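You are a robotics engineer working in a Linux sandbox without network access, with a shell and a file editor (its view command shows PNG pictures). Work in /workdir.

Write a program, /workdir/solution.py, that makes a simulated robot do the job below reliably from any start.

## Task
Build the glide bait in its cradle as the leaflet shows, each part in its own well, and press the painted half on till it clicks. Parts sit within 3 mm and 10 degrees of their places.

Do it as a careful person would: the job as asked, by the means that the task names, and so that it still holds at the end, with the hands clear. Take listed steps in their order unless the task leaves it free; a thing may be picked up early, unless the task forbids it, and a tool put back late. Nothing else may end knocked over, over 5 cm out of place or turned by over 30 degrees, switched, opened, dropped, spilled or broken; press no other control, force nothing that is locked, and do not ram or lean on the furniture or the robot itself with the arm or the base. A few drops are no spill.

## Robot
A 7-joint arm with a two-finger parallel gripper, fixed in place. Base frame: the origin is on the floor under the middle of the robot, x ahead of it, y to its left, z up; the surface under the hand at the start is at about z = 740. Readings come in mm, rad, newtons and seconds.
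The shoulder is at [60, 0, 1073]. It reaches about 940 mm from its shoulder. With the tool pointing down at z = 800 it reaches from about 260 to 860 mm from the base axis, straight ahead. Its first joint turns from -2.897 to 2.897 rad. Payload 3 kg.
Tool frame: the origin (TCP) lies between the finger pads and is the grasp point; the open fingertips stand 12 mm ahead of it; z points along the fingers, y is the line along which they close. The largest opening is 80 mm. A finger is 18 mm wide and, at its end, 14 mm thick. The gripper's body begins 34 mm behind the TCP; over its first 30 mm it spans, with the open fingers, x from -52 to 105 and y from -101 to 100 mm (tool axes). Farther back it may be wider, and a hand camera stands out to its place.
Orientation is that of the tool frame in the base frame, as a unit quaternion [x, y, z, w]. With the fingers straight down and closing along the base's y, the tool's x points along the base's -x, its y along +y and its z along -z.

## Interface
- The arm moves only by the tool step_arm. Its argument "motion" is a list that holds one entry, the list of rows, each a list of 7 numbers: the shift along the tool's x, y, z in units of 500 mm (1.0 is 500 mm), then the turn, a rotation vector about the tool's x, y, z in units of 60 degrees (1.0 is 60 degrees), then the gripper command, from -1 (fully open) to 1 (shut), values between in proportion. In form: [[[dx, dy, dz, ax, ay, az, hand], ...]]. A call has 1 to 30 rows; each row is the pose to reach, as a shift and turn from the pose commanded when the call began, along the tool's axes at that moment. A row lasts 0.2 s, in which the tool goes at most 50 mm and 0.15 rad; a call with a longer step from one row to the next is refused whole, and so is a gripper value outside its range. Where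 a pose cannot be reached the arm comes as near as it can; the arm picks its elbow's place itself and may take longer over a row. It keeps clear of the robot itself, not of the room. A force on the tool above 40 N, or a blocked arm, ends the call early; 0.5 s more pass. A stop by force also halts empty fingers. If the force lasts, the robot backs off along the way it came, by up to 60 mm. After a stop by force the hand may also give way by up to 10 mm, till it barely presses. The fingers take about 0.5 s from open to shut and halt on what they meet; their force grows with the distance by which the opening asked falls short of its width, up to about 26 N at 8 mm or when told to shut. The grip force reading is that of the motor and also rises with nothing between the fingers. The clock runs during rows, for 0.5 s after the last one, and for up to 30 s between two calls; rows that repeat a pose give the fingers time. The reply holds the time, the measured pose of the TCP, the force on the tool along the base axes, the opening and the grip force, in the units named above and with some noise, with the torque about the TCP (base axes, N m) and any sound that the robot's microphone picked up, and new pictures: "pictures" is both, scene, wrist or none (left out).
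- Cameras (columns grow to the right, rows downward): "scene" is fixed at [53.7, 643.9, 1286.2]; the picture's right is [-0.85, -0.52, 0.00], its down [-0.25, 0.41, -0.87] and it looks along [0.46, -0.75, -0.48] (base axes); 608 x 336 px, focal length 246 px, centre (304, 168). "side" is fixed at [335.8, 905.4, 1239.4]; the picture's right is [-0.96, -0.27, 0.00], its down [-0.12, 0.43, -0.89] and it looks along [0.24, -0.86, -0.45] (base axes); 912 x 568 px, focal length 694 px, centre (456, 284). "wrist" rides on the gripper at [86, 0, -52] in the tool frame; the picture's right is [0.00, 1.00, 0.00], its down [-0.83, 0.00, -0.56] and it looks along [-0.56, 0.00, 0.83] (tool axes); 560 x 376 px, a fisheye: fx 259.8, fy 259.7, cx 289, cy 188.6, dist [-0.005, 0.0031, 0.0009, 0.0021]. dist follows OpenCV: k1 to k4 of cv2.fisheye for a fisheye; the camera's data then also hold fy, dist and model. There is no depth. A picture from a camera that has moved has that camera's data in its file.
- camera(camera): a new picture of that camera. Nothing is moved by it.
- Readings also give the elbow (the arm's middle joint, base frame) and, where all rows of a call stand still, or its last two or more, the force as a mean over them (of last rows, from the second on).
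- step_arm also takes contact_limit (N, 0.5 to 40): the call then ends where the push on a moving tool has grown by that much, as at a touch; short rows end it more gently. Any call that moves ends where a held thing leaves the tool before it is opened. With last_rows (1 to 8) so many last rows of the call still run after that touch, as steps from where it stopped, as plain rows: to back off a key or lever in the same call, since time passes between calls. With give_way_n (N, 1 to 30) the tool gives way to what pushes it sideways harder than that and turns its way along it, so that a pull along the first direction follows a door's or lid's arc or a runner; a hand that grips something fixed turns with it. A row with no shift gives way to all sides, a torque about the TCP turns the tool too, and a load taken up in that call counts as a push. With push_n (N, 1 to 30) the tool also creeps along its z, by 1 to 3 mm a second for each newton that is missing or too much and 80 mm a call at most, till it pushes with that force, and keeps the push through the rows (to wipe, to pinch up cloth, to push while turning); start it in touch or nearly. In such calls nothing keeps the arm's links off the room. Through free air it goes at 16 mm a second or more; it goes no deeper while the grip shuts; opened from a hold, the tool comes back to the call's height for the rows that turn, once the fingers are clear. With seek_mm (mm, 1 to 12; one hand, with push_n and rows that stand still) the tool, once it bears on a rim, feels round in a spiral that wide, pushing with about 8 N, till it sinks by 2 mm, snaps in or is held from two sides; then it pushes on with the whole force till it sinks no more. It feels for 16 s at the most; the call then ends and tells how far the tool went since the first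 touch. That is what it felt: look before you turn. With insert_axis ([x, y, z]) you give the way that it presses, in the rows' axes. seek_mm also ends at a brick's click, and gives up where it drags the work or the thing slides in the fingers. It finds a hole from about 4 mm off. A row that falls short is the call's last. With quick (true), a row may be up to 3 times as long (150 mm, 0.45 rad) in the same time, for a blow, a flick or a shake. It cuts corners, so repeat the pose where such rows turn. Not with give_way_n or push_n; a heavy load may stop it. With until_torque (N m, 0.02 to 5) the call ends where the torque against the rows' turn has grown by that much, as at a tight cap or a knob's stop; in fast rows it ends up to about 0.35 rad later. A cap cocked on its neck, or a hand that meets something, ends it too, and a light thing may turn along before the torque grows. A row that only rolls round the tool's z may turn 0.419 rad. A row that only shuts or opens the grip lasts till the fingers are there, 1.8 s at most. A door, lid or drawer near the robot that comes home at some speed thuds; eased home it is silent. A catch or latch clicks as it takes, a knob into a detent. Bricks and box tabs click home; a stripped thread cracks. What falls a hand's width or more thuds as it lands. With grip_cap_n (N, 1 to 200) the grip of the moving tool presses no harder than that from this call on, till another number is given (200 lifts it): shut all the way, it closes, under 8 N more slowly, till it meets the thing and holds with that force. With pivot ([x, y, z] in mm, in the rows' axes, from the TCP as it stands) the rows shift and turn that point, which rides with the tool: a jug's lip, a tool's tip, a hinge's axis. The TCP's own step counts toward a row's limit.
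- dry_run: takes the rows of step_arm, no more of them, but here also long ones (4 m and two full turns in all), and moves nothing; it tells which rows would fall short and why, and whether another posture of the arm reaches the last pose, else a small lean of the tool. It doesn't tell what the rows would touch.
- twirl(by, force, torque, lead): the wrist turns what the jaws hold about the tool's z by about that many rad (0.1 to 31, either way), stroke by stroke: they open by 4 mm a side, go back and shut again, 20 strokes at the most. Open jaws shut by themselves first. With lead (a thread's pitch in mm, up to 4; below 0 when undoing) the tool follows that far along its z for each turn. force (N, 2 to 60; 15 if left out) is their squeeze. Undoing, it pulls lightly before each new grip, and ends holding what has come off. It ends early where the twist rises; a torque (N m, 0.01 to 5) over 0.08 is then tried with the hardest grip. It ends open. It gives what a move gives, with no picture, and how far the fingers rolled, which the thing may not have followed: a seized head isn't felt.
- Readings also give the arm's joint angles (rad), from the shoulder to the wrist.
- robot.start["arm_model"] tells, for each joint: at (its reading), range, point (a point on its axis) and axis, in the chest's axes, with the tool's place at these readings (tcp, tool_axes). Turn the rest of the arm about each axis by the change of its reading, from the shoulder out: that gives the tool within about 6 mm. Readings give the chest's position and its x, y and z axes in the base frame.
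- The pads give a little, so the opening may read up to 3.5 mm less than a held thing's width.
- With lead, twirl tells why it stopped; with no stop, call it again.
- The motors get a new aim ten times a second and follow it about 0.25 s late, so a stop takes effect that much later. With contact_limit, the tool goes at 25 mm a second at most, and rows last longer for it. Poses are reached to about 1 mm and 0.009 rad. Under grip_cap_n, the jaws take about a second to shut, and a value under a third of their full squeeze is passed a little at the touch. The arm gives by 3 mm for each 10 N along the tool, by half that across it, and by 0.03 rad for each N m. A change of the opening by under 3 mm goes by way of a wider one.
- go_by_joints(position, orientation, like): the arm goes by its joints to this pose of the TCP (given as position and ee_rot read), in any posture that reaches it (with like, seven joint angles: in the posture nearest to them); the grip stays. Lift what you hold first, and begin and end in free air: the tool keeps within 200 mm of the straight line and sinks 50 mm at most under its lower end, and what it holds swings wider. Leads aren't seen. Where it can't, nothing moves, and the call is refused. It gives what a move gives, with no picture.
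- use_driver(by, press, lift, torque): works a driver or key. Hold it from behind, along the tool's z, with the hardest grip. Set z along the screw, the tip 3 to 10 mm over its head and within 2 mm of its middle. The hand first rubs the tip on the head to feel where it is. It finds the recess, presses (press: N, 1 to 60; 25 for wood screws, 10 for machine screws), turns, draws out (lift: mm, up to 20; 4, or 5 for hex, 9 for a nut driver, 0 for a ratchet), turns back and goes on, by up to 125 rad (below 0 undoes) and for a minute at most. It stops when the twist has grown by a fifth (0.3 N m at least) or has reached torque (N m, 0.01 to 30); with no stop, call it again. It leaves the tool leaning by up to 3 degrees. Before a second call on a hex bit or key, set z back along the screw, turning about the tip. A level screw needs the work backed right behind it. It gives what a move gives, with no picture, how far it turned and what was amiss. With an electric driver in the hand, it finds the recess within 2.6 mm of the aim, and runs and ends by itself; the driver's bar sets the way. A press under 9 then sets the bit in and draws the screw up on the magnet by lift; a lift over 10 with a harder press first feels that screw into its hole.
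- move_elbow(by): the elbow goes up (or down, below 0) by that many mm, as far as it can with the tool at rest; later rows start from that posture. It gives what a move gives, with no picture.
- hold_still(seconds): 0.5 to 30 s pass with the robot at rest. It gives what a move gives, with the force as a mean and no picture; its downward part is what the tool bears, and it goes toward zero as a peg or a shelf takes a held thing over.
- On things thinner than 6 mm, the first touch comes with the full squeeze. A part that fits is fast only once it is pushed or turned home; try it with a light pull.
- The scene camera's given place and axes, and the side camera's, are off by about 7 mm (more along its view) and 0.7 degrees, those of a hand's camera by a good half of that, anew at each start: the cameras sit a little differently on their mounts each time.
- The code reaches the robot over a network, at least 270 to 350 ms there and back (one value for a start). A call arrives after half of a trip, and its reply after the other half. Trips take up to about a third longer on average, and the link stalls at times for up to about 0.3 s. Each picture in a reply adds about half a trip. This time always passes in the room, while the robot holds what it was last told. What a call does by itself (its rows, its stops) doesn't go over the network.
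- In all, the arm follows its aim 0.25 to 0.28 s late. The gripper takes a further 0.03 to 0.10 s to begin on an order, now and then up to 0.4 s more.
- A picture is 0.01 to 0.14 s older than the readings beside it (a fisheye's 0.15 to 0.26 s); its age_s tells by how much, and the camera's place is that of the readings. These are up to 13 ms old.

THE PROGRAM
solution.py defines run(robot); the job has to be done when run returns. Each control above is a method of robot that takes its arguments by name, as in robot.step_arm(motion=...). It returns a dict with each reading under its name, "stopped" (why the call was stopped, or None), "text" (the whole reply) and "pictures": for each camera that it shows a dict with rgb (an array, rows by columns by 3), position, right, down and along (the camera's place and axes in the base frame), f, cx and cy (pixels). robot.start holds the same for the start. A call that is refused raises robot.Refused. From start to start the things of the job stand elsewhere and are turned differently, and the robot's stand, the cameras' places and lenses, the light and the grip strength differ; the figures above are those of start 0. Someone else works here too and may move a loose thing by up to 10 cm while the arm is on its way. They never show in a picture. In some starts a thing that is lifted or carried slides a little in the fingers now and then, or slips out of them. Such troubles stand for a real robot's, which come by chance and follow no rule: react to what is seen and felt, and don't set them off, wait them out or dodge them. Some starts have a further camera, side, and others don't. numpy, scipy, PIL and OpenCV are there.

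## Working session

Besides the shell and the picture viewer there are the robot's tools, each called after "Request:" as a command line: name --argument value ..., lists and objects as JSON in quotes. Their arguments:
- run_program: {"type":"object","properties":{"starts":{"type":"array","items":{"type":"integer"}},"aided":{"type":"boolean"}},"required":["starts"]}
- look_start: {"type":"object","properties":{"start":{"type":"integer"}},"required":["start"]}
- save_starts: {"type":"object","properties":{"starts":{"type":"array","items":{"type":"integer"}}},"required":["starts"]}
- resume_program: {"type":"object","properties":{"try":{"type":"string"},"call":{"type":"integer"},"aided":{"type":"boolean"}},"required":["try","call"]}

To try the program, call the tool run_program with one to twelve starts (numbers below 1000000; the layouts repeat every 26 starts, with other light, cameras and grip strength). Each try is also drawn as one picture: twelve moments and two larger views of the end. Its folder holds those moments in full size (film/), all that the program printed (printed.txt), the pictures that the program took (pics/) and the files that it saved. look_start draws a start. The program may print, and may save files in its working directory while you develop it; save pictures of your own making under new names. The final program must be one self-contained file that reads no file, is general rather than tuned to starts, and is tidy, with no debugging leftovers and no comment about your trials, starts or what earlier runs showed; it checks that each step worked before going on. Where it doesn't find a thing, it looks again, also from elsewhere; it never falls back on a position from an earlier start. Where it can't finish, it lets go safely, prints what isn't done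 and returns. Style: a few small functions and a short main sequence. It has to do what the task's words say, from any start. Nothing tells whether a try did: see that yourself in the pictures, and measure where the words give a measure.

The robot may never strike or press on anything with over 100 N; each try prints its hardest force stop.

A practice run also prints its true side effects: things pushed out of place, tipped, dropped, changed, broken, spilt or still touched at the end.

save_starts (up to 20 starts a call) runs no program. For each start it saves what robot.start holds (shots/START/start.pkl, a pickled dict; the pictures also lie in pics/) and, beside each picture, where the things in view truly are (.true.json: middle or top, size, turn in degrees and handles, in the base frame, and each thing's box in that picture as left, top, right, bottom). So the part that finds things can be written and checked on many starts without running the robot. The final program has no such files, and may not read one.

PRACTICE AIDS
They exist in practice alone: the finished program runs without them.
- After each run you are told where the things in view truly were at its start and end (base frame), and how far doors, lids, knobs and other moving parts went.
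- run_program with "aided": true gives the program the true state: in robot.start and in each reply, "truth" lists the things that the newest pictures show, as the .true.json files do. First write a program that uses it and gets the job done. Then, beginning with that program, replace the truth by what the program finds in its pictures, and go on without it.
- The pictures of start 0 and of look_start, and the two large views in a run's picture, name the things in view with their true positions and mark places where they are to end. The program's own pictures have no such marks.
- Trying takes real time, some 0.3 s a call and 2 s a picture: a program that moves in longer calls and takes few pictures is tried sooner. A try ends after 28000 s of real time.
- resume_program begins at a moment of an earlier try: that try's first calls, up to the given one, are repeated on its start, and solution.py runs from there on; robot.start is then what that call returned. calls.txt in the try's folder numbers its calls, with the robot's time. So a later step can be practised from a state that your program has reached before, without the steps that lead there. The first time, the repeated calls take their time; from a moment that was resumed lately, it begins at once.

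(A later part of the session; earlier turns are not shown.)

Request:
run_program --starts '[156,157,158,159,160,161,162,163,164,165,166,167]'

```text
start 156: the program ran to its end; ended at 1130 s after 368 calls; force stops 0; side effects: none; picture: runs/038_start156/film.png
truly, at the start (base frame, mm): lower bait half middle [661.0, 49.0, 765.0], turned -90.0 degrees; grey lead weight middle [492.0, -214.0, 746.0], turned -91.0 degrees; grey lead weight middle [688.0, -318.0, 758.0], turned 177.0 degrees; grey lead weight middle [671.0, -151.0, 758.0], turned 145.0 degrees; grey lead weight middle [648.0, -239.0, 758.0], turned -127.0 degrees; brass rattle middle [604.0, -284.0, 758.0], turned 156.0 degrees; brass rattle middle [739.0, -327.0, 749.0], turned 147.0 degrees; brass rattle middle [615.0, -328.0, 749.0], turned -90.0 degrees; blue dowel middle [800.0, -151.0, 749.0], turned -116.0 degrees; blue dowel middle [610.0, -174.0, 758.0], turned -76.0 degrees; short hook hanger middle [796.0, -185.0, 750.0], turned 66.0 degrees; short hook hanger middle [577.0, -204.0, 754.0], turned 57.0 degrees; long line tie middle [497.0, -365.0, 749.0], turned 53.0 degrees; green back fin middle [616.0, 447.0, 745.0], turned 125.0 degrees; yellow back fin middle [721.0, 440.0, 747.0], turned 47.0 degrees; red belly fin middle [659.0, 325.0, 754.0], turned -71.0 degrees
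truly, at the end (base frame, mm): lower bait half middle [558.0, 50.0, 771.0], turned -90.0 degrees; grey lead weight middle [545.0, 70.0, 780.0], turned -57.0 degrees; grey lead weight middle [545.0, 30.0, 780.0], turned -152.0 degrees; grey lead weight middle [547.0, 130.0, 780.0], turned -180.0 degrees; grey lead weight middle [545.0, 90.0, 780.0], turned -74.0 degrees; brass rattle middle [557.0, 10.0, 780.0], turned -135.0 degrees; brass rattle middle [565.0, 51.0, 780.0], turned -135.0 degrees; blue dowel middle [559.0, 148.0, 780.0], turned -63.0 degrees; blue dowel middle [556.0, -30.0, 780.0], turned -75.0 degrees; short hook hanger middle [530.0, 50.0, 780.0], turned -90.0 degrees; short hook hanger middle [530.0, 110.0, 780.0], turned -90.0 degrees; long line tie middle [556.0, 184.0, 780.0], turned -90.0 degrees; green back fin middle [592.0, 83.0, 779.0], turned -90.0 degrees; yellow back fin middle [587.0, 17.0, 779.0], turned -90.0 degrees; red belly fin middle [532.0, -17.0, 779.0], turned -90.0 degrees; orange tail fin middle [554.0, -93.0, 780.0], turned -90.0 degrees
Done: the glide bait is built and has clicked shut.

start 157: the program ran to its end; ended at 1971 s after 500 calls; force stops 0; side effects: none; picture: runs/038_start157/film.png
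truly, at the start (base frame, mm): lower bait half middle [656.0, 253.0, 765.0], turned -90.0 degrees; grey lead weight middle [835.0, -34.0, 749.0], turned -154.0 degrees; grey lead weight middle [567.0, -67.0, 758.0], turned -174.0 degrees; grey lead weight middle [769.0, -164.0, 758.0], turned 18.0 degrees; grey lead weight middle [760.0, -31.0, 758.0], turned 44.0 degrees; brass rattle middle [512.0, -221.0, 749.0], turned 92.0 degrees; brass rattle middle [587.0, -31.0, 758.0], turned -118.0 degrees; brass rattle middle [543.0, -22.0, 758.0], turned -52.0 degrees; blue dowel middle [700.0, -92.0, 758.0], turned 51.0 degrees; blue dowel middle [582.0, -185.0, 749.0], turned -91.0 degrees; short hook hanger middle [661.0, -83.0, 754.0], turned 112.0 degrees; short hook hanger middle [666.0, -233.0, 749.0], turned -79.0 degrees; long line tie middle [506.0, -170.0, 749.0], turned -104.0 degrees; green back fin middle [728.0, 395.0, 758.0], turned -14.0 degrees; yellow back fin middle [528.0, 614.0, 745.0], turned 74.0 degrees; red belly fin middle [648.0, 484.0, 758.0], turned -96.0 degrees
truly, at the end (base frame, mm): lower bait half middle [559.0, 199.0, 771.0], turned -90.0 degrees; grey lead weight middle [546.0, 180.0, 780.0], turned 145.0 degrees; grey lead weight middle [547.0, 279.0, 780.0], turned -105.0 degrees; grey lead weight middle [545.0, 219.0, 780.0], turned 109.0 degrees; grey lead weight middle [545.0, 240.0, 780.0], turned 137.0 degrees; brass rattle middle [565.0, 260.0, 780.0], turned -139.0 degrees; brass rattle middle [558.0, 160.0, 780.0], turned -80.0 degrees; brass rattle middle [565.0, 200.0, 780.0], turned -15.0 degrees; blue dowel middle [556.0, 119.0, 780.0], turned 91.0 degrees; blue dowel middle [559.0, 297.0, 780.0], turned -94.0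 degrees; short hook hanger middle [531.0, 260.0, 780.0], turned -90.0 degrees; short hook hanger middle [531.0, 199.0, 780.0], turned -90.0 degrees; long line tie middle [556.0, 333.0, 780.0], turned -90.0 degrees; green back fin middle [593.0, 232.0, 779.0], turned -90.0 degrees; yellow back fin middle [500.0, 295.0, 763.0], turned -6.0 degrees; red belly fin middle [648.0, 484.0, 758.0], turned -96.0 degrees
yellow fin: stopped in row 8: the held thing left the tool; the commanded pose is now the measured one
yellow fin: stopped in row 13: the held thing left the tool; the commanded pose is now the measured one
no yellow fin is to be found; trying once more
Not done: no yellow fin is to be found.  Parts not in their wells: yellow fin, red fin, tail fin.  The painted half is not clicked on.

start 158: the program ran to its end; ended at 1128 s after 393 calls; force stops 0; side effects: none; picture: runs/038_start158/film.png
truly, at the start (base frame, mm): lower bait half middle [468.0, 537.0, 765.0], turned -45.0 degrees; grey lead weight middle [610.0, 214.0, 758.0], turned 4.0 degrees; grey lead weight middle [569.0, 374.0, 758.0], turned 103.0 degrees; grey lead weight middle [835.0, 286.0, 749.0], turned 144.0 degrees; grey lead weight middle [496.0, 307.0, 758.0], turned 74.0 degrees; brass rattle middle [691.0, 306.0, 758.0], turned 175.0 degrees; brass rattle middle [624.0, 241.0, 758.0], turned -174.0 degrees; brass rattle middle [743.0, 351.0, 758.0], turned 36.0 degrees; blue dowel middle [658.0, 328.0, 758.0], turned 89.0 degrees; blue dowel middle [708.0, 418.0, 758.0], turned -86.0 degrees; short hook hanger middle [704.0, 191.0, 749.0], turned 161.0 degrees; short hook hanger middle [709.0, 374.0, 754.0], turned -74.0 degrees; long line tie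 middle [763.0, 268.0, 744.0], turned 103.0 degrees; green back fin middle [300.0, 694.0, 754.0], turned -100.0 degrees; yellow back fin middle [148.0, 734.0, 754.0], turned 125.0 degrees; red belly fin middle [250.0, 728.0, 758.0], turned 147.0 degrees
truly, at the end (base frame, mm): lower bait half middle [395.0, 465.0, 771.0], turned -45.0 degrees; grey lead weight middle [330.0, 515.0, 780.0], turned 30.0 degrees; grey lead weight middle [356.0, 485.0, 780.0], turned 89.0 degrees; grey lead weight middle [370.0, 471.0, 780.0], turned -120.0 degrees; grey lead weight middle [399.0, 443.0, 780.0], turned 99.0 degrees; brass rattle middle [357.0, 513.0, 780.0], turned -116.0 degrees; brass rattle middle [422.0, 437.0, 780.0], turned -91.0 degrees; brass rattle middle [399.0, 470.0, 780.0], turned 79.0 degrees; blue dowel middle [449.0, 407.0, 780.0], turned 138.0 degrees; blue dowel middle [326.0, 536.0, 780.0], turned -30.0 degrees; short hook hanger middle [374.0, 446.0, 780.0], turned -45.0 degrees; short hook hanger middle [332.0, 489.0, 780.0], turned -45.0 degrees; long line tie middle [298.0, 560.0, 780.0], turned -45.0 degrees; green back fin middle [395.0, 513.0, 779.0], turned -46.0 degrees; yellow back fin middle [438.0, 462.0, 779.0], turned -46.0 degrees; red belly fin middle [423.0, 399.0, 779.0], turned -45.0 degrees
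lower half: stopped in row 8: the held thing left the tool; the commanded pose is now the measured one
yellow fin: stopped in row 20: the held thing left the tool; the commanded pose is now the measured one
Done: the glide bait is built and has clicked shut.

start 159: the program ran to its end; ended at 1022 s after 353 calls; force stops 0; side effects: none; picture: runs/038_start159/film.png
truly, at the start (base frame, mm): lower bait half middle [661.0, 99.0, 765.0], turned -90.0 degrees; grey lead weight middle [608.0, -188.0, 758.0], turned 126.0 degrees; grey lead weight middle [734.0, -97.0, 758.0], turned 109.0 degrees; grey lead weight middle [562.0, -307.0, 749.0], turned 116.0 degrees; grey lead weight middle [637.0, -151.0, 758.0], turned -178.0 degrees; brass rattle middle [803.0, 133.0, 749.0], turned 156.0 degrees; brass rattle middle [669.0, -191.0, 758.0], turned -160.0 degrees; brass rattle middle [601.0, -261.0, 758.0], turned -93.0 degrees; blue dowel middle [558.0, -82.0, 758.0], turned -40.0 degrees; blue dowel middle [778.0, -117.0, 758.0], turned -49.0 degrees; short hook hanger middle [569.0, -230.0, 754.0], turned -170.0 degrees; short hook hanger middle [574.0, -370.0, 749.0], turned -60.0 degrees; long line tie middle [780.0, -289.0, 750.0], turned 104.0 degrees; green back fin middle [676.0, 483.0, 748.0], turned -85.0 degrees; yellow back fin middle [567.0, 440.0, 754.0], turned 161.0 degrees; red belly fin middle [557.0, 306.0, 754.0], turned 174.0 degrees
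truly, at the end (base frame, mm): lower bait half middle [558.0, 100.0, 771.0], turned -89.0 degrees; grey lead weight middle [546.0, 181.0, 780.0], turned 165.0 degrees; grey lead weight middle [544.0, 120.0, 780.0], turned -174.0 degrees; grey lead weight middle [545.0, 80.0, 780.0], turned 151.0 degrees; grey lead weight middle [544.0, 140.0, 780.0], turned -123.0 degrees; brass rattle middle [564.0, 101.0, 780.0], turned -113.0 degrees; brass rattle middle [558.0, 61.0, 780.0], turned -104.0 degrees; brass rattle middle [564.0, 161.0, 780.0], turned -14.0 degrees; blue dowel middle [558.0, 198.0, 780.0], turned -55.0 degrees; blue dowel middle [556.0, 20.0, 780.0], turned 15.0 degrees; short hook hanger middle [530.0, 100.0, 780.0], turned -89.0 degrees; short hook hanger middle [529.0, 160.0, 780.0], turned -90.0 degrees; long line tie middle [554.0, 235.0, 780.0], turned -90.0 degrees; green back fin middle [592.0, 134.0, 779.0], turned -90.0 degrees; yellow back fin middle [587.0, 67.0, 779.0], turned -90.0 degrees; red belly fin middle [533.0, 32.0, 779.0], turned -89.0 degrees
Done: the glide bait is built and has clicked shut.

start 160: the program ran to its end; ended at 1075 s after 378 calls; force stops 0; side effects: none; picture: runs/038_start160/film.png
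truly, at the start (base frame, mm): lower bait half middle [661.0, 199.0, 765.0], turned -90.0 degrees; grey lead weight middle [580.0, -13.0, 758.0], turned 135.0 degrees; grey lead weight middle [770.0, 33.0, 758.0], turned 156.0 degrees; grey lead weight middle [541.0, -131.0, 758.0], turned -70.0 degrees; grey lead weight middle [589.0, 16.0, 758.0], turned -119.0 degrees; brass rattle middle [784.0, -17.0, 758.0], turned 60.0 degrees; brass rattle middle [713.0, -70.0, 758.0], turned 158.0 degrees; brass rattle middle [760.0, -147.0, 758.0], turned 81.0 degrees; blue dowel middle [691.0, -11.0, 758.0], turned -152.0 degrees; blue dowel middle [501.0, -186.0, 749.0], turned 29.0 degrees; short hook hanger middle [742.0, -11.0, 754.0], turned 48.0 degrees; short hook hanger middle [700.0, -124.0, 754.0], turned 85.0 degrees; long line tie middle [647.0, -2.0, 758.0], turned -47.0 degrees; green back fin middle [714.0, 576.0, 750.0], turned -86.0 degrees; yellow back fin middle [734.0, 458.0, 754.0], turned -104.0 degrees; red belly fin middle [688.0, 390.0, 754.0], turned 76.0 degrees
truly, at the end (base frame, mm): lower bait half middle [558.0, 200.0, 771.0], turned -91.0 degrees; grey lead weight middle [544.0, 221.0, 780.0], turned 142.0 degrees; grey lead weight middle [544.0, 241.0, 780.0], turned -117.0 degrees; grey lead weight middle [547.0, 281.0, 780.0], turned -15.0 degrees; grey lead weight middle [544.0, 181.0, 780.0], turned -136.0 degrees; brass rattle middle [557.0, 161.0, 780.0], turned 162.0 degrees; brass rattle middle [564.0, 201.0, 780.0], turned -144.0 degrees; brass rattle middle [564.0, 261.0, 780.0], turned 166.0 degrees; blue dowel middle [554.0, 120.0, 780.0], turned -136.0 degrees; blue dowel middle [559.0, 299.0, 780.0], turned 77.0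 degrees; short hook hanger middle [530.0, 261.0, 780.0], turned -91.0 degrees; short hook hanger middle [530.0, 201.0, 780.0], turned -90.0 degrees; long line tie middle [556.0, 335.0, 780.0], turned -91.0 degrees; green back fin middle [592.0, 233.0, 779.0], turned -91.0 degrees; yellow back fin middle [586.0, 167.0, 779.0], turned -91.0 degrees; red belly fin middle [531.0, 134.0, 779.0], turned -91.0 degrees
Done: the glide bait is built and has clicked shut.

start 161: the program ran to its end; ended at 1082 s after 385 calls; force stops 0; side effects: none; picture: runs/038_start161/film.png
truly, at the start (base frame, mm): lower bait half middle [661.0, 99.0, 765.0], turned -90.0 degrees; grey lead weight middle [501.0, -255.0, 749.0], turned 121.0 degrees; grey lead weight middle [546.0, -278.0, 749.0], turned 113.0 degrees; grey lead weight middle [538.0, -198.0, 758.0], turned -176.0 degrees; grey lead weight middle [722.0, -309.0, 749.0], turned -59.0 degrees; brass rattle middle [759.0, -282.0, 749.0], turned -40.0 degrees; brass rattle middle [769.0, -232.0, 758.0], turned 47.0 degrees; brass rattle middle [571.0, -168.0, 758.0], turned -164.0 degrees; blue dowel middle [491.0, -188.0, 749.0], turned -111.0 degrees; blue dowel middle [523.0, -133.0, 758.0], turned 7.0 degrees; short hook hanger middle [776.0, -364.0, 749.0], turned 34.0 degrees; short hook hanger middle [641.0, -326.0, 749.0], turned 33.0 degrees; long line tie middle [565.0, -229.0, 758.0], turned 176.0 degrees; green back fin middle [705.0, 294.0, 754.0], turned 119.0 degrees; yellow back fin middle [518.0, 327.0, 753.0], turned 98.0 degrees; red belly fin middle [737.0, 476.0, 750.0], turned 119.0 degrees
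truly, at the end (base frame, mm): lower bait half middle [557.0, 100.0, 771.0], turned -90.0 degrees; grey lead weight middle [543.0, 121.0, 780.0], turned -163.0 degrees; grey lead weight middle [543.0, 141.0, 780.0], turned 136.0 degrees; grey lead weight middle [545.0, 181.0, 780.0], turned -98.0 degrees; grey lead weight middle [544.0, 80.0, 780.0], turned -11.0 degrees; brass rattle middle [563.0, 161.0, 780.0], turned -47.0 degrees; brass rattle middle [556.0, 61.0, 780.0], turned 139.0 degrees; brass rattle middle [563.0, 100.0, 780.0], turned -74.0 degrees; blue dowel middle [557.0, 199.0, 780.0], turned -72.0 degrees; blue dowel middle [555.0, 20.0, 780.0], turned 45.0 degrees; short hook hanger middle [529.0, 160.0, 780.0], turned -89.0 degrees; short hook hanger middle [529.0, 100.0, 780.0], turned -90.0 degrees; long line tie middle [554.0, 235.0, 780.0], turned -90.0 degrees; green back fin middle [591.0, 133.0, 780.0], turned -90.0 degrees; yellow back fin middle [586.0, 68.0, 779.0], turned -89.0 degrees; red belly fin middle [531.0, 33.0, 779.0], turned -90.0 degrees
Done: the glide bait is built and has clicked shut.

start 162: the program ran to its end; ended at 1100 s after 372 calls; force stops 0; side effects: none; picture: runs/038_start162/film.png
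truly, at the start (base frame, mm): lower bait half middle [503.0, 502.0, 765.0], turned -45.0 degrees; grey lead weight middle [373.0, 289.0, 749.0], turned -50.0 degrees; grey lead weight middle [640.0, 326.0, 758.0], turned -1.0 degrees; grey lead weight middle [548.0, 271.0, 758.0], turned 95.0 degrees; grey lead weight middle [612.0, 309.0, 758.0], turned 144.0 degrees; brass rattle middle [582.0, 299.0, 758.0], turned -149.0 degrees; brass rattle middle [745.0, 179.0, 749.0], turned -45.0 degrees; brass rattle middle [730.0, 369.0, 758.0], turned 150.0 degrees; blue dowel middle [660.0, 349.0, 758.0], turned 119.0 degrees; blue dowel middle [780.0, 196.0, 749.0], turned -167.0 degrees; short hook hanger middle [600.0, 338.0, 754.0], turned 139.0 degrees; short hook hanger middle [587.0, 203.0, 750.0], turned -4.0 degrees; long line tie middle [745.0, 464.0, 744.0], turned -47.0 degrees; green back fin middle [401.0, 652.0, 754.0], turned 45.0 degrees; yellow back fin middle [285.0, 732.0, 754.0], turned -9.0 degrees; red belly fin middle [329.0, 666.0, 754.0], turned 45.0 degrees
truly, at the end (base frame, mm): lower bait half middle [430.0, 430.0, 771.0], turned -45.0 degrees; grey lead weight middle [365.0, 479.0, 780.0], turned -31.0 degrees; grey lead weight middle [406.0, 435.0, 780.0], turned 88.0 degrees; grey lead weight middle [392.0, 449.0, 780.0], turned 149.0 degrees; grey lead weight middle [435.0, 407.0, 780.0], turned 93.0 degrees; brass rattle middle [458.0, 401.0, 780.0], turned 74.0 degrees; brass rattle middle [434.0, 434.0, 780.0], turned 30.0 degrees; brass rattle middle [392.0, 477.0, 780.0], turned -151.0 degrees; blue dowel middle [361.0, 500.0, 780.0], turned 151.0 degrees; blue dowel middle [485.0, 371.0, 780.0], turned -90.0 degrees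; short hook hanger middle [368.0, 452.0, 780.0], turned -45.0 degrees; short hook hanger middle [410.0, 410.0, 780.0], turned -45.0 degrees; long line tie middle [333.0, 523.0, 780.0], turned -45.0 degrees; green back fin middle [431.0, 478.0, 779.0], turned -44.0 degrees; yellow back fin middle [473.0, 426.0, 779.0], turned -45.0 degrees; red belly fin middle [459.0, 364.0, 779.0], turned -45.0 degrees
Done: the glide bait is built and has clicked shut.

start 163: the program ran to its end; ended at 1257 s after 404 calls; force stops 0; side effects: none; picture: runs/038_start163/film.png
truly, at the start (base frame, mm): lower bait half middle [661.0, 99.0, 765.0], turned -90.0 degrees; grey lead weight middle [699.0, -210.0, 758.0], turned 122.0 degrees; grey lead weight middle [534.0, -245.0, 758.0], turned 150.0 degrees; grey lead weight middle [624.0, -336.0, 749.0], turned 166.0 degrees; grey lead weight middle [716.0, -132.0, 758.0], turned 134.0 degrees; brass rattle middle [639.0, -392.0, 749.0], turned 178.0 degrees; brass rattle middle [535.0, -197.0, 758.0], turned -39.0 degrees; brass rattle middle [737.0, -328.0, 749.0], turned 132.0 degrees; blue dowel middle [523.0, -79.0, 758.0], turned -75.0 degrees; blue dowel middle [716.0, -171.0, 758.0], turned -63.0 degrees; short hook hanger middle [617.0, -150.0, 758.0], turned -70.0 degrees; short hook hanger middle [524.0, -140.0, 754.0], turned -63.0 degrees; long line tie middle [647.0, -206.0, 758.0], turned -88.0 degrees; green back fin middle [617.0, 395.0, 758.0], turned -115.0 degrees; yellow back fin middle [792.0, 295.0, 749.0], turned -89.0 degrees; red belly fin middle [543.0, 347.0, 754.0], turned -103.0 degrees
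truly, at the end (base frame, mm): lower bait half middle [558.0, 100.0, 771.0], turned -90.0 degrees; grey lead weight middle [544.0, 141.0, 780.0], turned 165.0 degrees; grey lead weight middle [547.0, 181.0, 780.0], turned -165.0 degrees; grey lead weight middle [545.0, 81.0, 780.0], turned -137.0 degrees; grey lead weight middle [544.0, 121.0, 780.0], turned -170.0 degrees; brass rattle middle [565.0, 161.0, 780.0], turned -44.0 degrees; brass rattle middle [557.0, 61.0, 780.0], turned 41.0 degrees; brass rattle middle [564.0, 101.0, 780.0], turned -145.0 degrees; blue dowel middle [555.0, 21.0, 780.0], turned -75.0 degrees; blue dowel middle [559.0, 198.0, 780.0], turned -15.0 degrees; short hook hanger middle [530.0, 101.0, 780.0], turned -90.0 degrees; short hook hanger middle [530.0, 161.0, 780.0], turned -90.0 degrees; long line tie middle [556.0, 235.0, 780.0], turned -90.0 degrees; green back fin middle [592.0, 134.0, 779.0], turned -90.0 degrees; yellow back fin middle [587.0, 68.0, 779.0], turned -89.0 degrees; red belly fin middle [532.0, 33.0, 779.0], turned -90.0 degrees
Done: the glide bait is built and has clicked shut.

start 164: the program ran to its end; ended at 3242 s after 892 calls; force stops 1, the hardest at 40 N; side effects: none; picture: runs/038_start164/film.png
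truly, at the start (base frame, mm): lower bait half middle [661.0, 199.0, 765.0], turned -90.0 degrees; grey lead weight middle [561.0, -276.0, 749.0], turned 145.0 degrees; grey lead weight middle [519.0, -46.0, 758.0], turned -81.0 degrees; grey lead weight middle [647.0, -109.0, 758.0], turned -43.0 degrees; grey lead weight middle [577.0, -35.0, 758.0], turned -172.0 degrees; brass rattle middle [491.0, -80.0, 746.0], turned 90.0 degrees; brass rattle middle [660.0, 1.0, 758.0], turned -157.0 degrees; brass rattle middle [655.0, -279.0, 749.0], turned -78.0 degrees; blue dowel middle [747.0, -202.0, 749.0], turned 124.0 degrees; blue dowel middle [777.0, -117.0, 758.0], turned -86.0 degrees; short hook hanger middle [686.0, -98.0, 754.0], turned -112.0 degrees; short hook hanger middle [735.0, 28.0, 754.0], turned -176.0 degrees; long line tie middle [676.0, -50.0, 758.0], turned -139.0 degrees; green back fin middle [709.0, 413.0, 758.0], turned -99.0 degrees; yellow back fin middle [611.0, 438.0, 754.0], turned -164.0 degrees; red belly fin middle [724.0, 573.0, 750.0], turned 21.0 degrees
truly, at the end (base frame, mm): lower bait half middle [558.0, 199.0, 771.0], turned -91.0 degrees; grey lead weight middle [545.0, 239.0, 780.0], turned -137.0 degrees; grey lead weight middle [544.0, 179.0, 780.0], turned -43.0 degrees; grey lead weight middle [547.0, 280.0, 780.0], turned -15.0 degrees; grey lead weight middle [544.0, 219.0, 780.0], turned -131.0 degrees; brass rattle middle [565.0, 260.0, 780.0], turned -141.0 degrees; brass rattle middle [557.0, 159.0, 780.0], turned -126.0 degrees; brass rattle middle [564.0, 199.0, 780.0], turned 46.0 degrees; blue dowel middle [559.0, 298.0, 780.0], turned -167.0 degrees; blue dowel middle [555.0, 119.0, 780.0], turned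 -15.0 degrees; short hook hanger middle [529.0, 200.0, 780.0], turned -90.0 degrees; short hook hanger middle [530.0, 260.0, 780.0], turned -90.0 degrees; long line tie middle [556.0, 333.0, 780.0], turned -91.0 degrees; green back fin middle [592.0, 232.0, 779.0], turned -90.0 degrees; yellow back fin middle [586.0, 166.0, 779.0], turned -91.0 degrees; red belly fin middle [753.0, 612.0, 745.0], turned 59.0 degrees
red fin: the fingers did not close on it as planned
red fin: the fingers have no room
red fin: the fingers have no room
red fin: the fingers have no room
red fin: the fingers have no room
red fin: the fingers have no room
red fin: the fingers have no room
red fin: the fingers have no room
red fin: the fingers have no room
red fin: the fingers have no room
a red fin is not in its well; trying once more
red fin: the fingers have no room
red fin: the fingers have no room
red fin: the fingers have no room
Not done: the job has taken too long.  Parts not in their wells: red fin, tail fin.  The painted half is not clicked on.

start 165: the program ran to its end; ended at 1013 s after 347 calls; force stops 0; side effects: none; picture: runs/038_start165/film.png
truly, at the start (base frame, mm): lower bait half middle [468.0, 537.0, 765.0], turned -45.0 degrees; grey lead weight middle [762.0, 255.0, 749.0], turned -111.0 degrees; grey lead weight middle [750.0, 321.0, 758.0], turned 45.0 degrees; grey lead weight middle [759.0, 189.0, 749.0], turned -27.0 degrees; grey lead weight middle [660.0, 155.0, 749.0], turned 98.0 degrees; brass rattle middle [661.0, 456.0, 758.0], turned -142.0 degrees; brass rattle middle [670.0, 494.0, 758.0], turned 179.0 degrees; brass rattle middle [742.0, 421.0, 758.0], turned 131.0 degrees; blue dowel middle [779.0, 285.0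, 749.0], turned -162.0 degrees; blue dowel middle [647.0, 377.0, 758.0], turned 106.0 degrees; short hook hanger middle [631.0, 319.0, 754.0], turned -137.0 degrees; short hook hanger middle [705.0, 378.0, 754.0], turned 140.0 degrees; long line tie middle [601.0, 173.0, 749.0], turned 113.0 degrees; green back fin middle [331.0, 744.0, 754.0], turned -179.0 degrees; yellow back fin middle [221.0, 640.0, 754.0], turned -59.0 degrees; red belly fin middle [186.0, 711.0, 754.0], turned -168.0 degrees
truly, at the end (base frame, mm): lower bait half middle [394.0, 465.0, 771.0], turned -45.0 degrees; grey lead weight middle [370.0, 469.0, 780.0], turned -11.0 degrees; grey lead weight middle [329.0, 513.0, 780.0], turned 86.0 degrees; grey lead weight middle [399.0, 441.0, 780.0], turned 31.0 degrees; grey lead weight middle [356.0, 484.0, 780.0], turned 150.0 degrees; brass rattle middle [398.0, 470.0, 780.0], turned -60.0 degrees; brass rattle middle [421.0, 436.0, 780.0], turned -79.0 degrees; brass rattle middle [356.0, 512.0, 780.0], turned 123.0 degrees; blue dowel middle [325.0, 534.0, 780.0], turned -60.0 degrees; blue dowel middle [448.0, 406.0, 780.0], turned 150.0 degrees; short hook hanger middle [331.0, 488.0, 780.0], turned -45.0 degrees; short hook hanger middle [374.0, 445.0, 780.0], turned -44.0 degrees; long line tie middle [297.0, 558.0, 780.0], turned -45.0 degrees; green back fin middle [394.0, 513.0, 779.0], turned -45.0 degrees; yellow back fin middle [438.0, 462.0, 779.0], turned -45.0 degrees; red belly fin middle [423.0, 399.0, 779.0], turned -45.0 degrees
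Done: the glide bait is built and has clicked shut.

start 166: the program ran to its end; ended at 1167 s after 395 calls; force stops 0; side effects: none; picture: runs/038_start166/film.png
truly, at the start (base frame, mm): lower bait half middle [661.0, 149.0, 765.0], turned -90.0 degrees; grey lead weight middle [608.0, -130.0, 758.0], turned -124.0 degrees; grey lead weight middle [725.0, -308.0, 749.0], turned -179.0 degrees; grey lead weight middle [538.0, -219.0, 758.0], turned 111.0 degrees; brass rattle middle [592.0, -286.0, 749.0], turned -142.0 degrees; brass rattle middle [558.0, -171.0, 758.0], turned -138.0 degrees; brass rattle middle [605.0, -213.0, 758.0], turned 28.0 degrees; blue dowel middle [728.0, -256.0, 749.0], turned 28.0 degrees; blue dowel middle [737.0, -219.0, 758.0], turned 63.0 degrees; short hook hanger middle [651.0, -48.0, 754.0], turned -33.0 degrees; short hook hanger middle [491.0, -169.0, 746.0], turned -82.0 degrees; long line tie middle [680.0, -104.0, 758.0], turned 71.0 degrees; green back fin middle [728.0, 423.0, 754.0], turned -18.0 degrees; yellow back fin middle [621.0, 351.0, 754.0], turned 135.0 degrees; red belly fin middle [526.0, 347.0, 754.0], turned 33.0 degrees; orange tail fin middle [578.0, 465.0, 754.0], turned 156.0 degrees
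truly, at the end (base frame, mm): lower bait half middle [558.0, 150.0, 771.0], turned -90.0 degrees; grey lead weight middle [547.0, 231.0, 780.0], turned -71.0 degrees; grey lead weight middle [545.0, 131.0, 780.0], turned -75.0 degrees; grey lead weight middle [545.0, 191.0, 780.0], turned 144.0 degrees; brass rattle middle [565.0, 151.0, 780.0], turned -68.0 degrees; brass rattle middle [557.0, 110.0, 780.0], turned -75.0 degrees; brass rattle middle [565.0, 211.0, 780.0], turned 104.0 degrees; blue dowel middle [559.0, 248.0, 780.0], turned 75.0 degrees; blue dowel middle [555.0, 70.0, 780.0], turned 135.0 degrees; short hook hanger middle [530.0, 211.0, 780.0], turned -90.0 degrees; short hook hanger middle [530.0, 151.0, 780.0], turned 90.0 degrees; long line tie middle [556.0, 285.0, 780.0], turned -90.0 degrees; green back fin middle [593.0, 183.0, 779.0], turned -90.0 degrees; yellow back fin middle [587.0, 117.0, 779.0], turned -91.0 degrees; red belly fin middle [532.0, 83.0, 779.0], turned -90.0 degrees; orange tail fin middle [553.0, 7.0, 780.0], turned -91.0 degrees
weight: it does not show between the fingers
Done: the glide bait is built and has clicked shut.

start 167: the program ran to its end; ended at 1451 s after 491 calls; force stops 0; side effects: none; picture: runs/038_start167/film.png
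truly, at the start (base frame, mm): lower bait half middle [503.0, 502.0, 765.0], turned -45.0 degrees; grey lead weight middle [731.0, 486.0, 746.0], turned -45.0 degrees; grey lead weight middle [666.0, 157.0, 758.0], turned -33.0 degrees; grey lead weight middle [694.0, 412.0, 758.0], turned -28.0 degrees; grey lead weight middle [739.0, 172.0, 749.0], turned 179.0 degrees; brass rattle middle [724.0, 424.0, 758.0], turned -179.0 degrees; brass rattle middle [632.0, 399.0, 758.0], turned 141.0 degrees; brass rattle middle [825.0, 123.0, 749.0], turned 103.0 degrees; blue dowel middle [569.0, 226.0, 758.0], turned 137.0 degrees; short hook hanger middle [533.0, 247.0, 749.0], turned 65.0 degrees; short hook hanger middle [620.0, 316.0, 758.0], turned 76.0 degrees; long line tie middle [597.0, 261.0, 758.0], turned 113.0 degrees; green back fin middle [292.0, 821.0, 750.0], turned -165.0 degrees; yellow back fin middle [316.0, 623.0, 758.0], turned -66.0 degrees; red belly fin middle [382.0, 699.0, 758.0], turned 114.0 degrees; orange tail fin middle [211.0, 760.0, 748.0], turned 38.0 degrees
truly, at the end (base frame, mm): lower bait half middle [430.0, 430.0, 771.0], turned -45.0 degrees; grey lead weight middle [392.0, 449.0, 780.0], turned 26.0 degrees; grey lead weight middle [365.0, 479.0, 780.0], turned 30.0 degrees; grey lead weight middle [435.0, 407.0, 780.0], turned -67.0 degrees; brass rattle middle [392.0, 477.0, 780.0], turned -90.0 degrees; brass rattle middle [434.0, 435.0, 780.0], turned -159.0 degrees; brass rattle middle [458.0, 402.0, 780.0], turned -30.0 degrees; blue dowel middle [485.0, 371.0, 780.0], turned 180.0 degrees; short hook hanger middle [410.0, 410.0, 780.0], turned -45.0 degrees; short hook hanger middle [367.0, 452.0, 780.0], turned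 -45.0 degrees; long line tie middle [333.0, 523.0, 780.0], turned -45.0 degrees; green back fin middle [431.0, 478.0, 779.0], turned -45.0 degrees; yellow back fin middle [474.0, 427.0, 779.0], turned -45.0 degrees; red belly fin middle [459.0, 364.0, 779.0], turned -47.0 degrees; orange tail fin middle [529.0, 326.0, 780.0], turned -45.0 degrees; upper bait half middle [430.0, 430.0, 787.0], turned -45.0 degrees
weight: stopped in row 20: the held thing left the tool; the commanded pose is now the measured one
rattle: stopped in row 10: the held thing left the tool; the commanded pose is now the measured one
tail fin: stopped in row 11: the held thing left the tool; the commanded pose is now the measured one
Done: the glide bait is built and has clicked shut.
```

```bash
cd /workdir; cmp solution.py /tmp/final_038.py && echo same; ls runs | grep 038; ls runs/038_start157; cat runs/038_start157/printed.txt | tail -30; cat runs/038_start164/printed.txt | tail -40
```

```text
same
038_start156
038_start157
038_start158
038_start159
038_start160
038_start161
038_start162
038_start163
038_start164
038_start165
038_start166
038_start167
calls.txt
film
film.png
pics
printed.txt
solution.py
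yellow fin: stopped in row 8: the held thing left the tool; the commanded pose is now the measured one
yellow fin: stopped in row 13: the held thing left the tool; the commanded pose is now the measured one
no yellow fin is to be found; trying once more
Not done: no yellow fin is to be found.  Parts not in their wells: yellow fin, red fin, tail fin.  The painted half is not clicked on.
red fin: the fingers did not close on it as planned
red fin: the fingers have no room
red fin: the fingers have no room
red fin: the fingers have no room
red fin: the fingers have no room
red fin: the fingers have no room
red fin: the fingers have no room
red fin: the fingers have no room
red fin: the fingers have no room
red fin: the fingers have no room
a red fin is not in its well; trying once more
red fin: the fingers have no room
red fin: the fingers have no room
red fin: the fingers have no room
Not done: the job has taken too long.  Parts not in their wells: red fin, tail fin.  The painted half is not clicked on.
```

```bash
cd /workdir; ls runs/038_start156/film; python3 -c "
from PIL import Image
im=Image.open('runs/038_start156/film.png');print(im.size)
import glob
for f in sorted(glob.glob('runs/038_start156/film/*'))[-4:]:print(f,Image.open(f).size)
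"; ls runs/038_start156/pics | tail -8; ls runs/038_start157/pics | tail -30; wc -l src/*.py
```

```text
00_0s.png
01_47s.png
02_92s.png
03_126s.png
04_182s.png
05_262s.png
06_371s.png
07_514s.png
08_715s.png
09_842s.png
10_987s.png
11_1130s.png
(1280, 1000)
runs/038_start156/film/08_715s.png (640, 400)
runs/038_start156/film/09_842s.png (640, 400)
runs/038_start156/film/10_987s.png (640, 400)
runs/038_start156/film/11_1130s.png (640, 400)
415_wrist.json
415_wrist.png
418_wrist.json
418_wrist.png
419_wrist.json
419_wrist.png
420_wrist.json
420_wrist.png
548_wrist.json
548_wrist.png
549_wrist.json
549_wrist.png
550_wrist.json
550_wrist.png
551_wrist.json
551_wrist.png
552_wrist.json
552_wrist.png
553_wrist.json
553_wrist.png
554_wrist.json
554_wrist.png
555_wrist.json
555_wrist.png
556_wrist.json
556_wrist.png
557_wrist.json
557_wrist.png
559_wrist.json
559_wrist.png
560_wrist.json
560_wrist.png
561_wrist.json
561_wrist.png
562_wrist.json
562_wrist.png
563_wrist.json
563_wrist.png
  182 src/10_data.py
  124 src/20_shape.py
  153 src/30_view.py
  147 src/32_find.py
  130 src/40_arm.py
  205 src/50_bench.py
  256 src/60_plan.py
  208 src/70_look.py
  261 src/80_handle.py
  181 src/90_halves.py
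 1847 total
```

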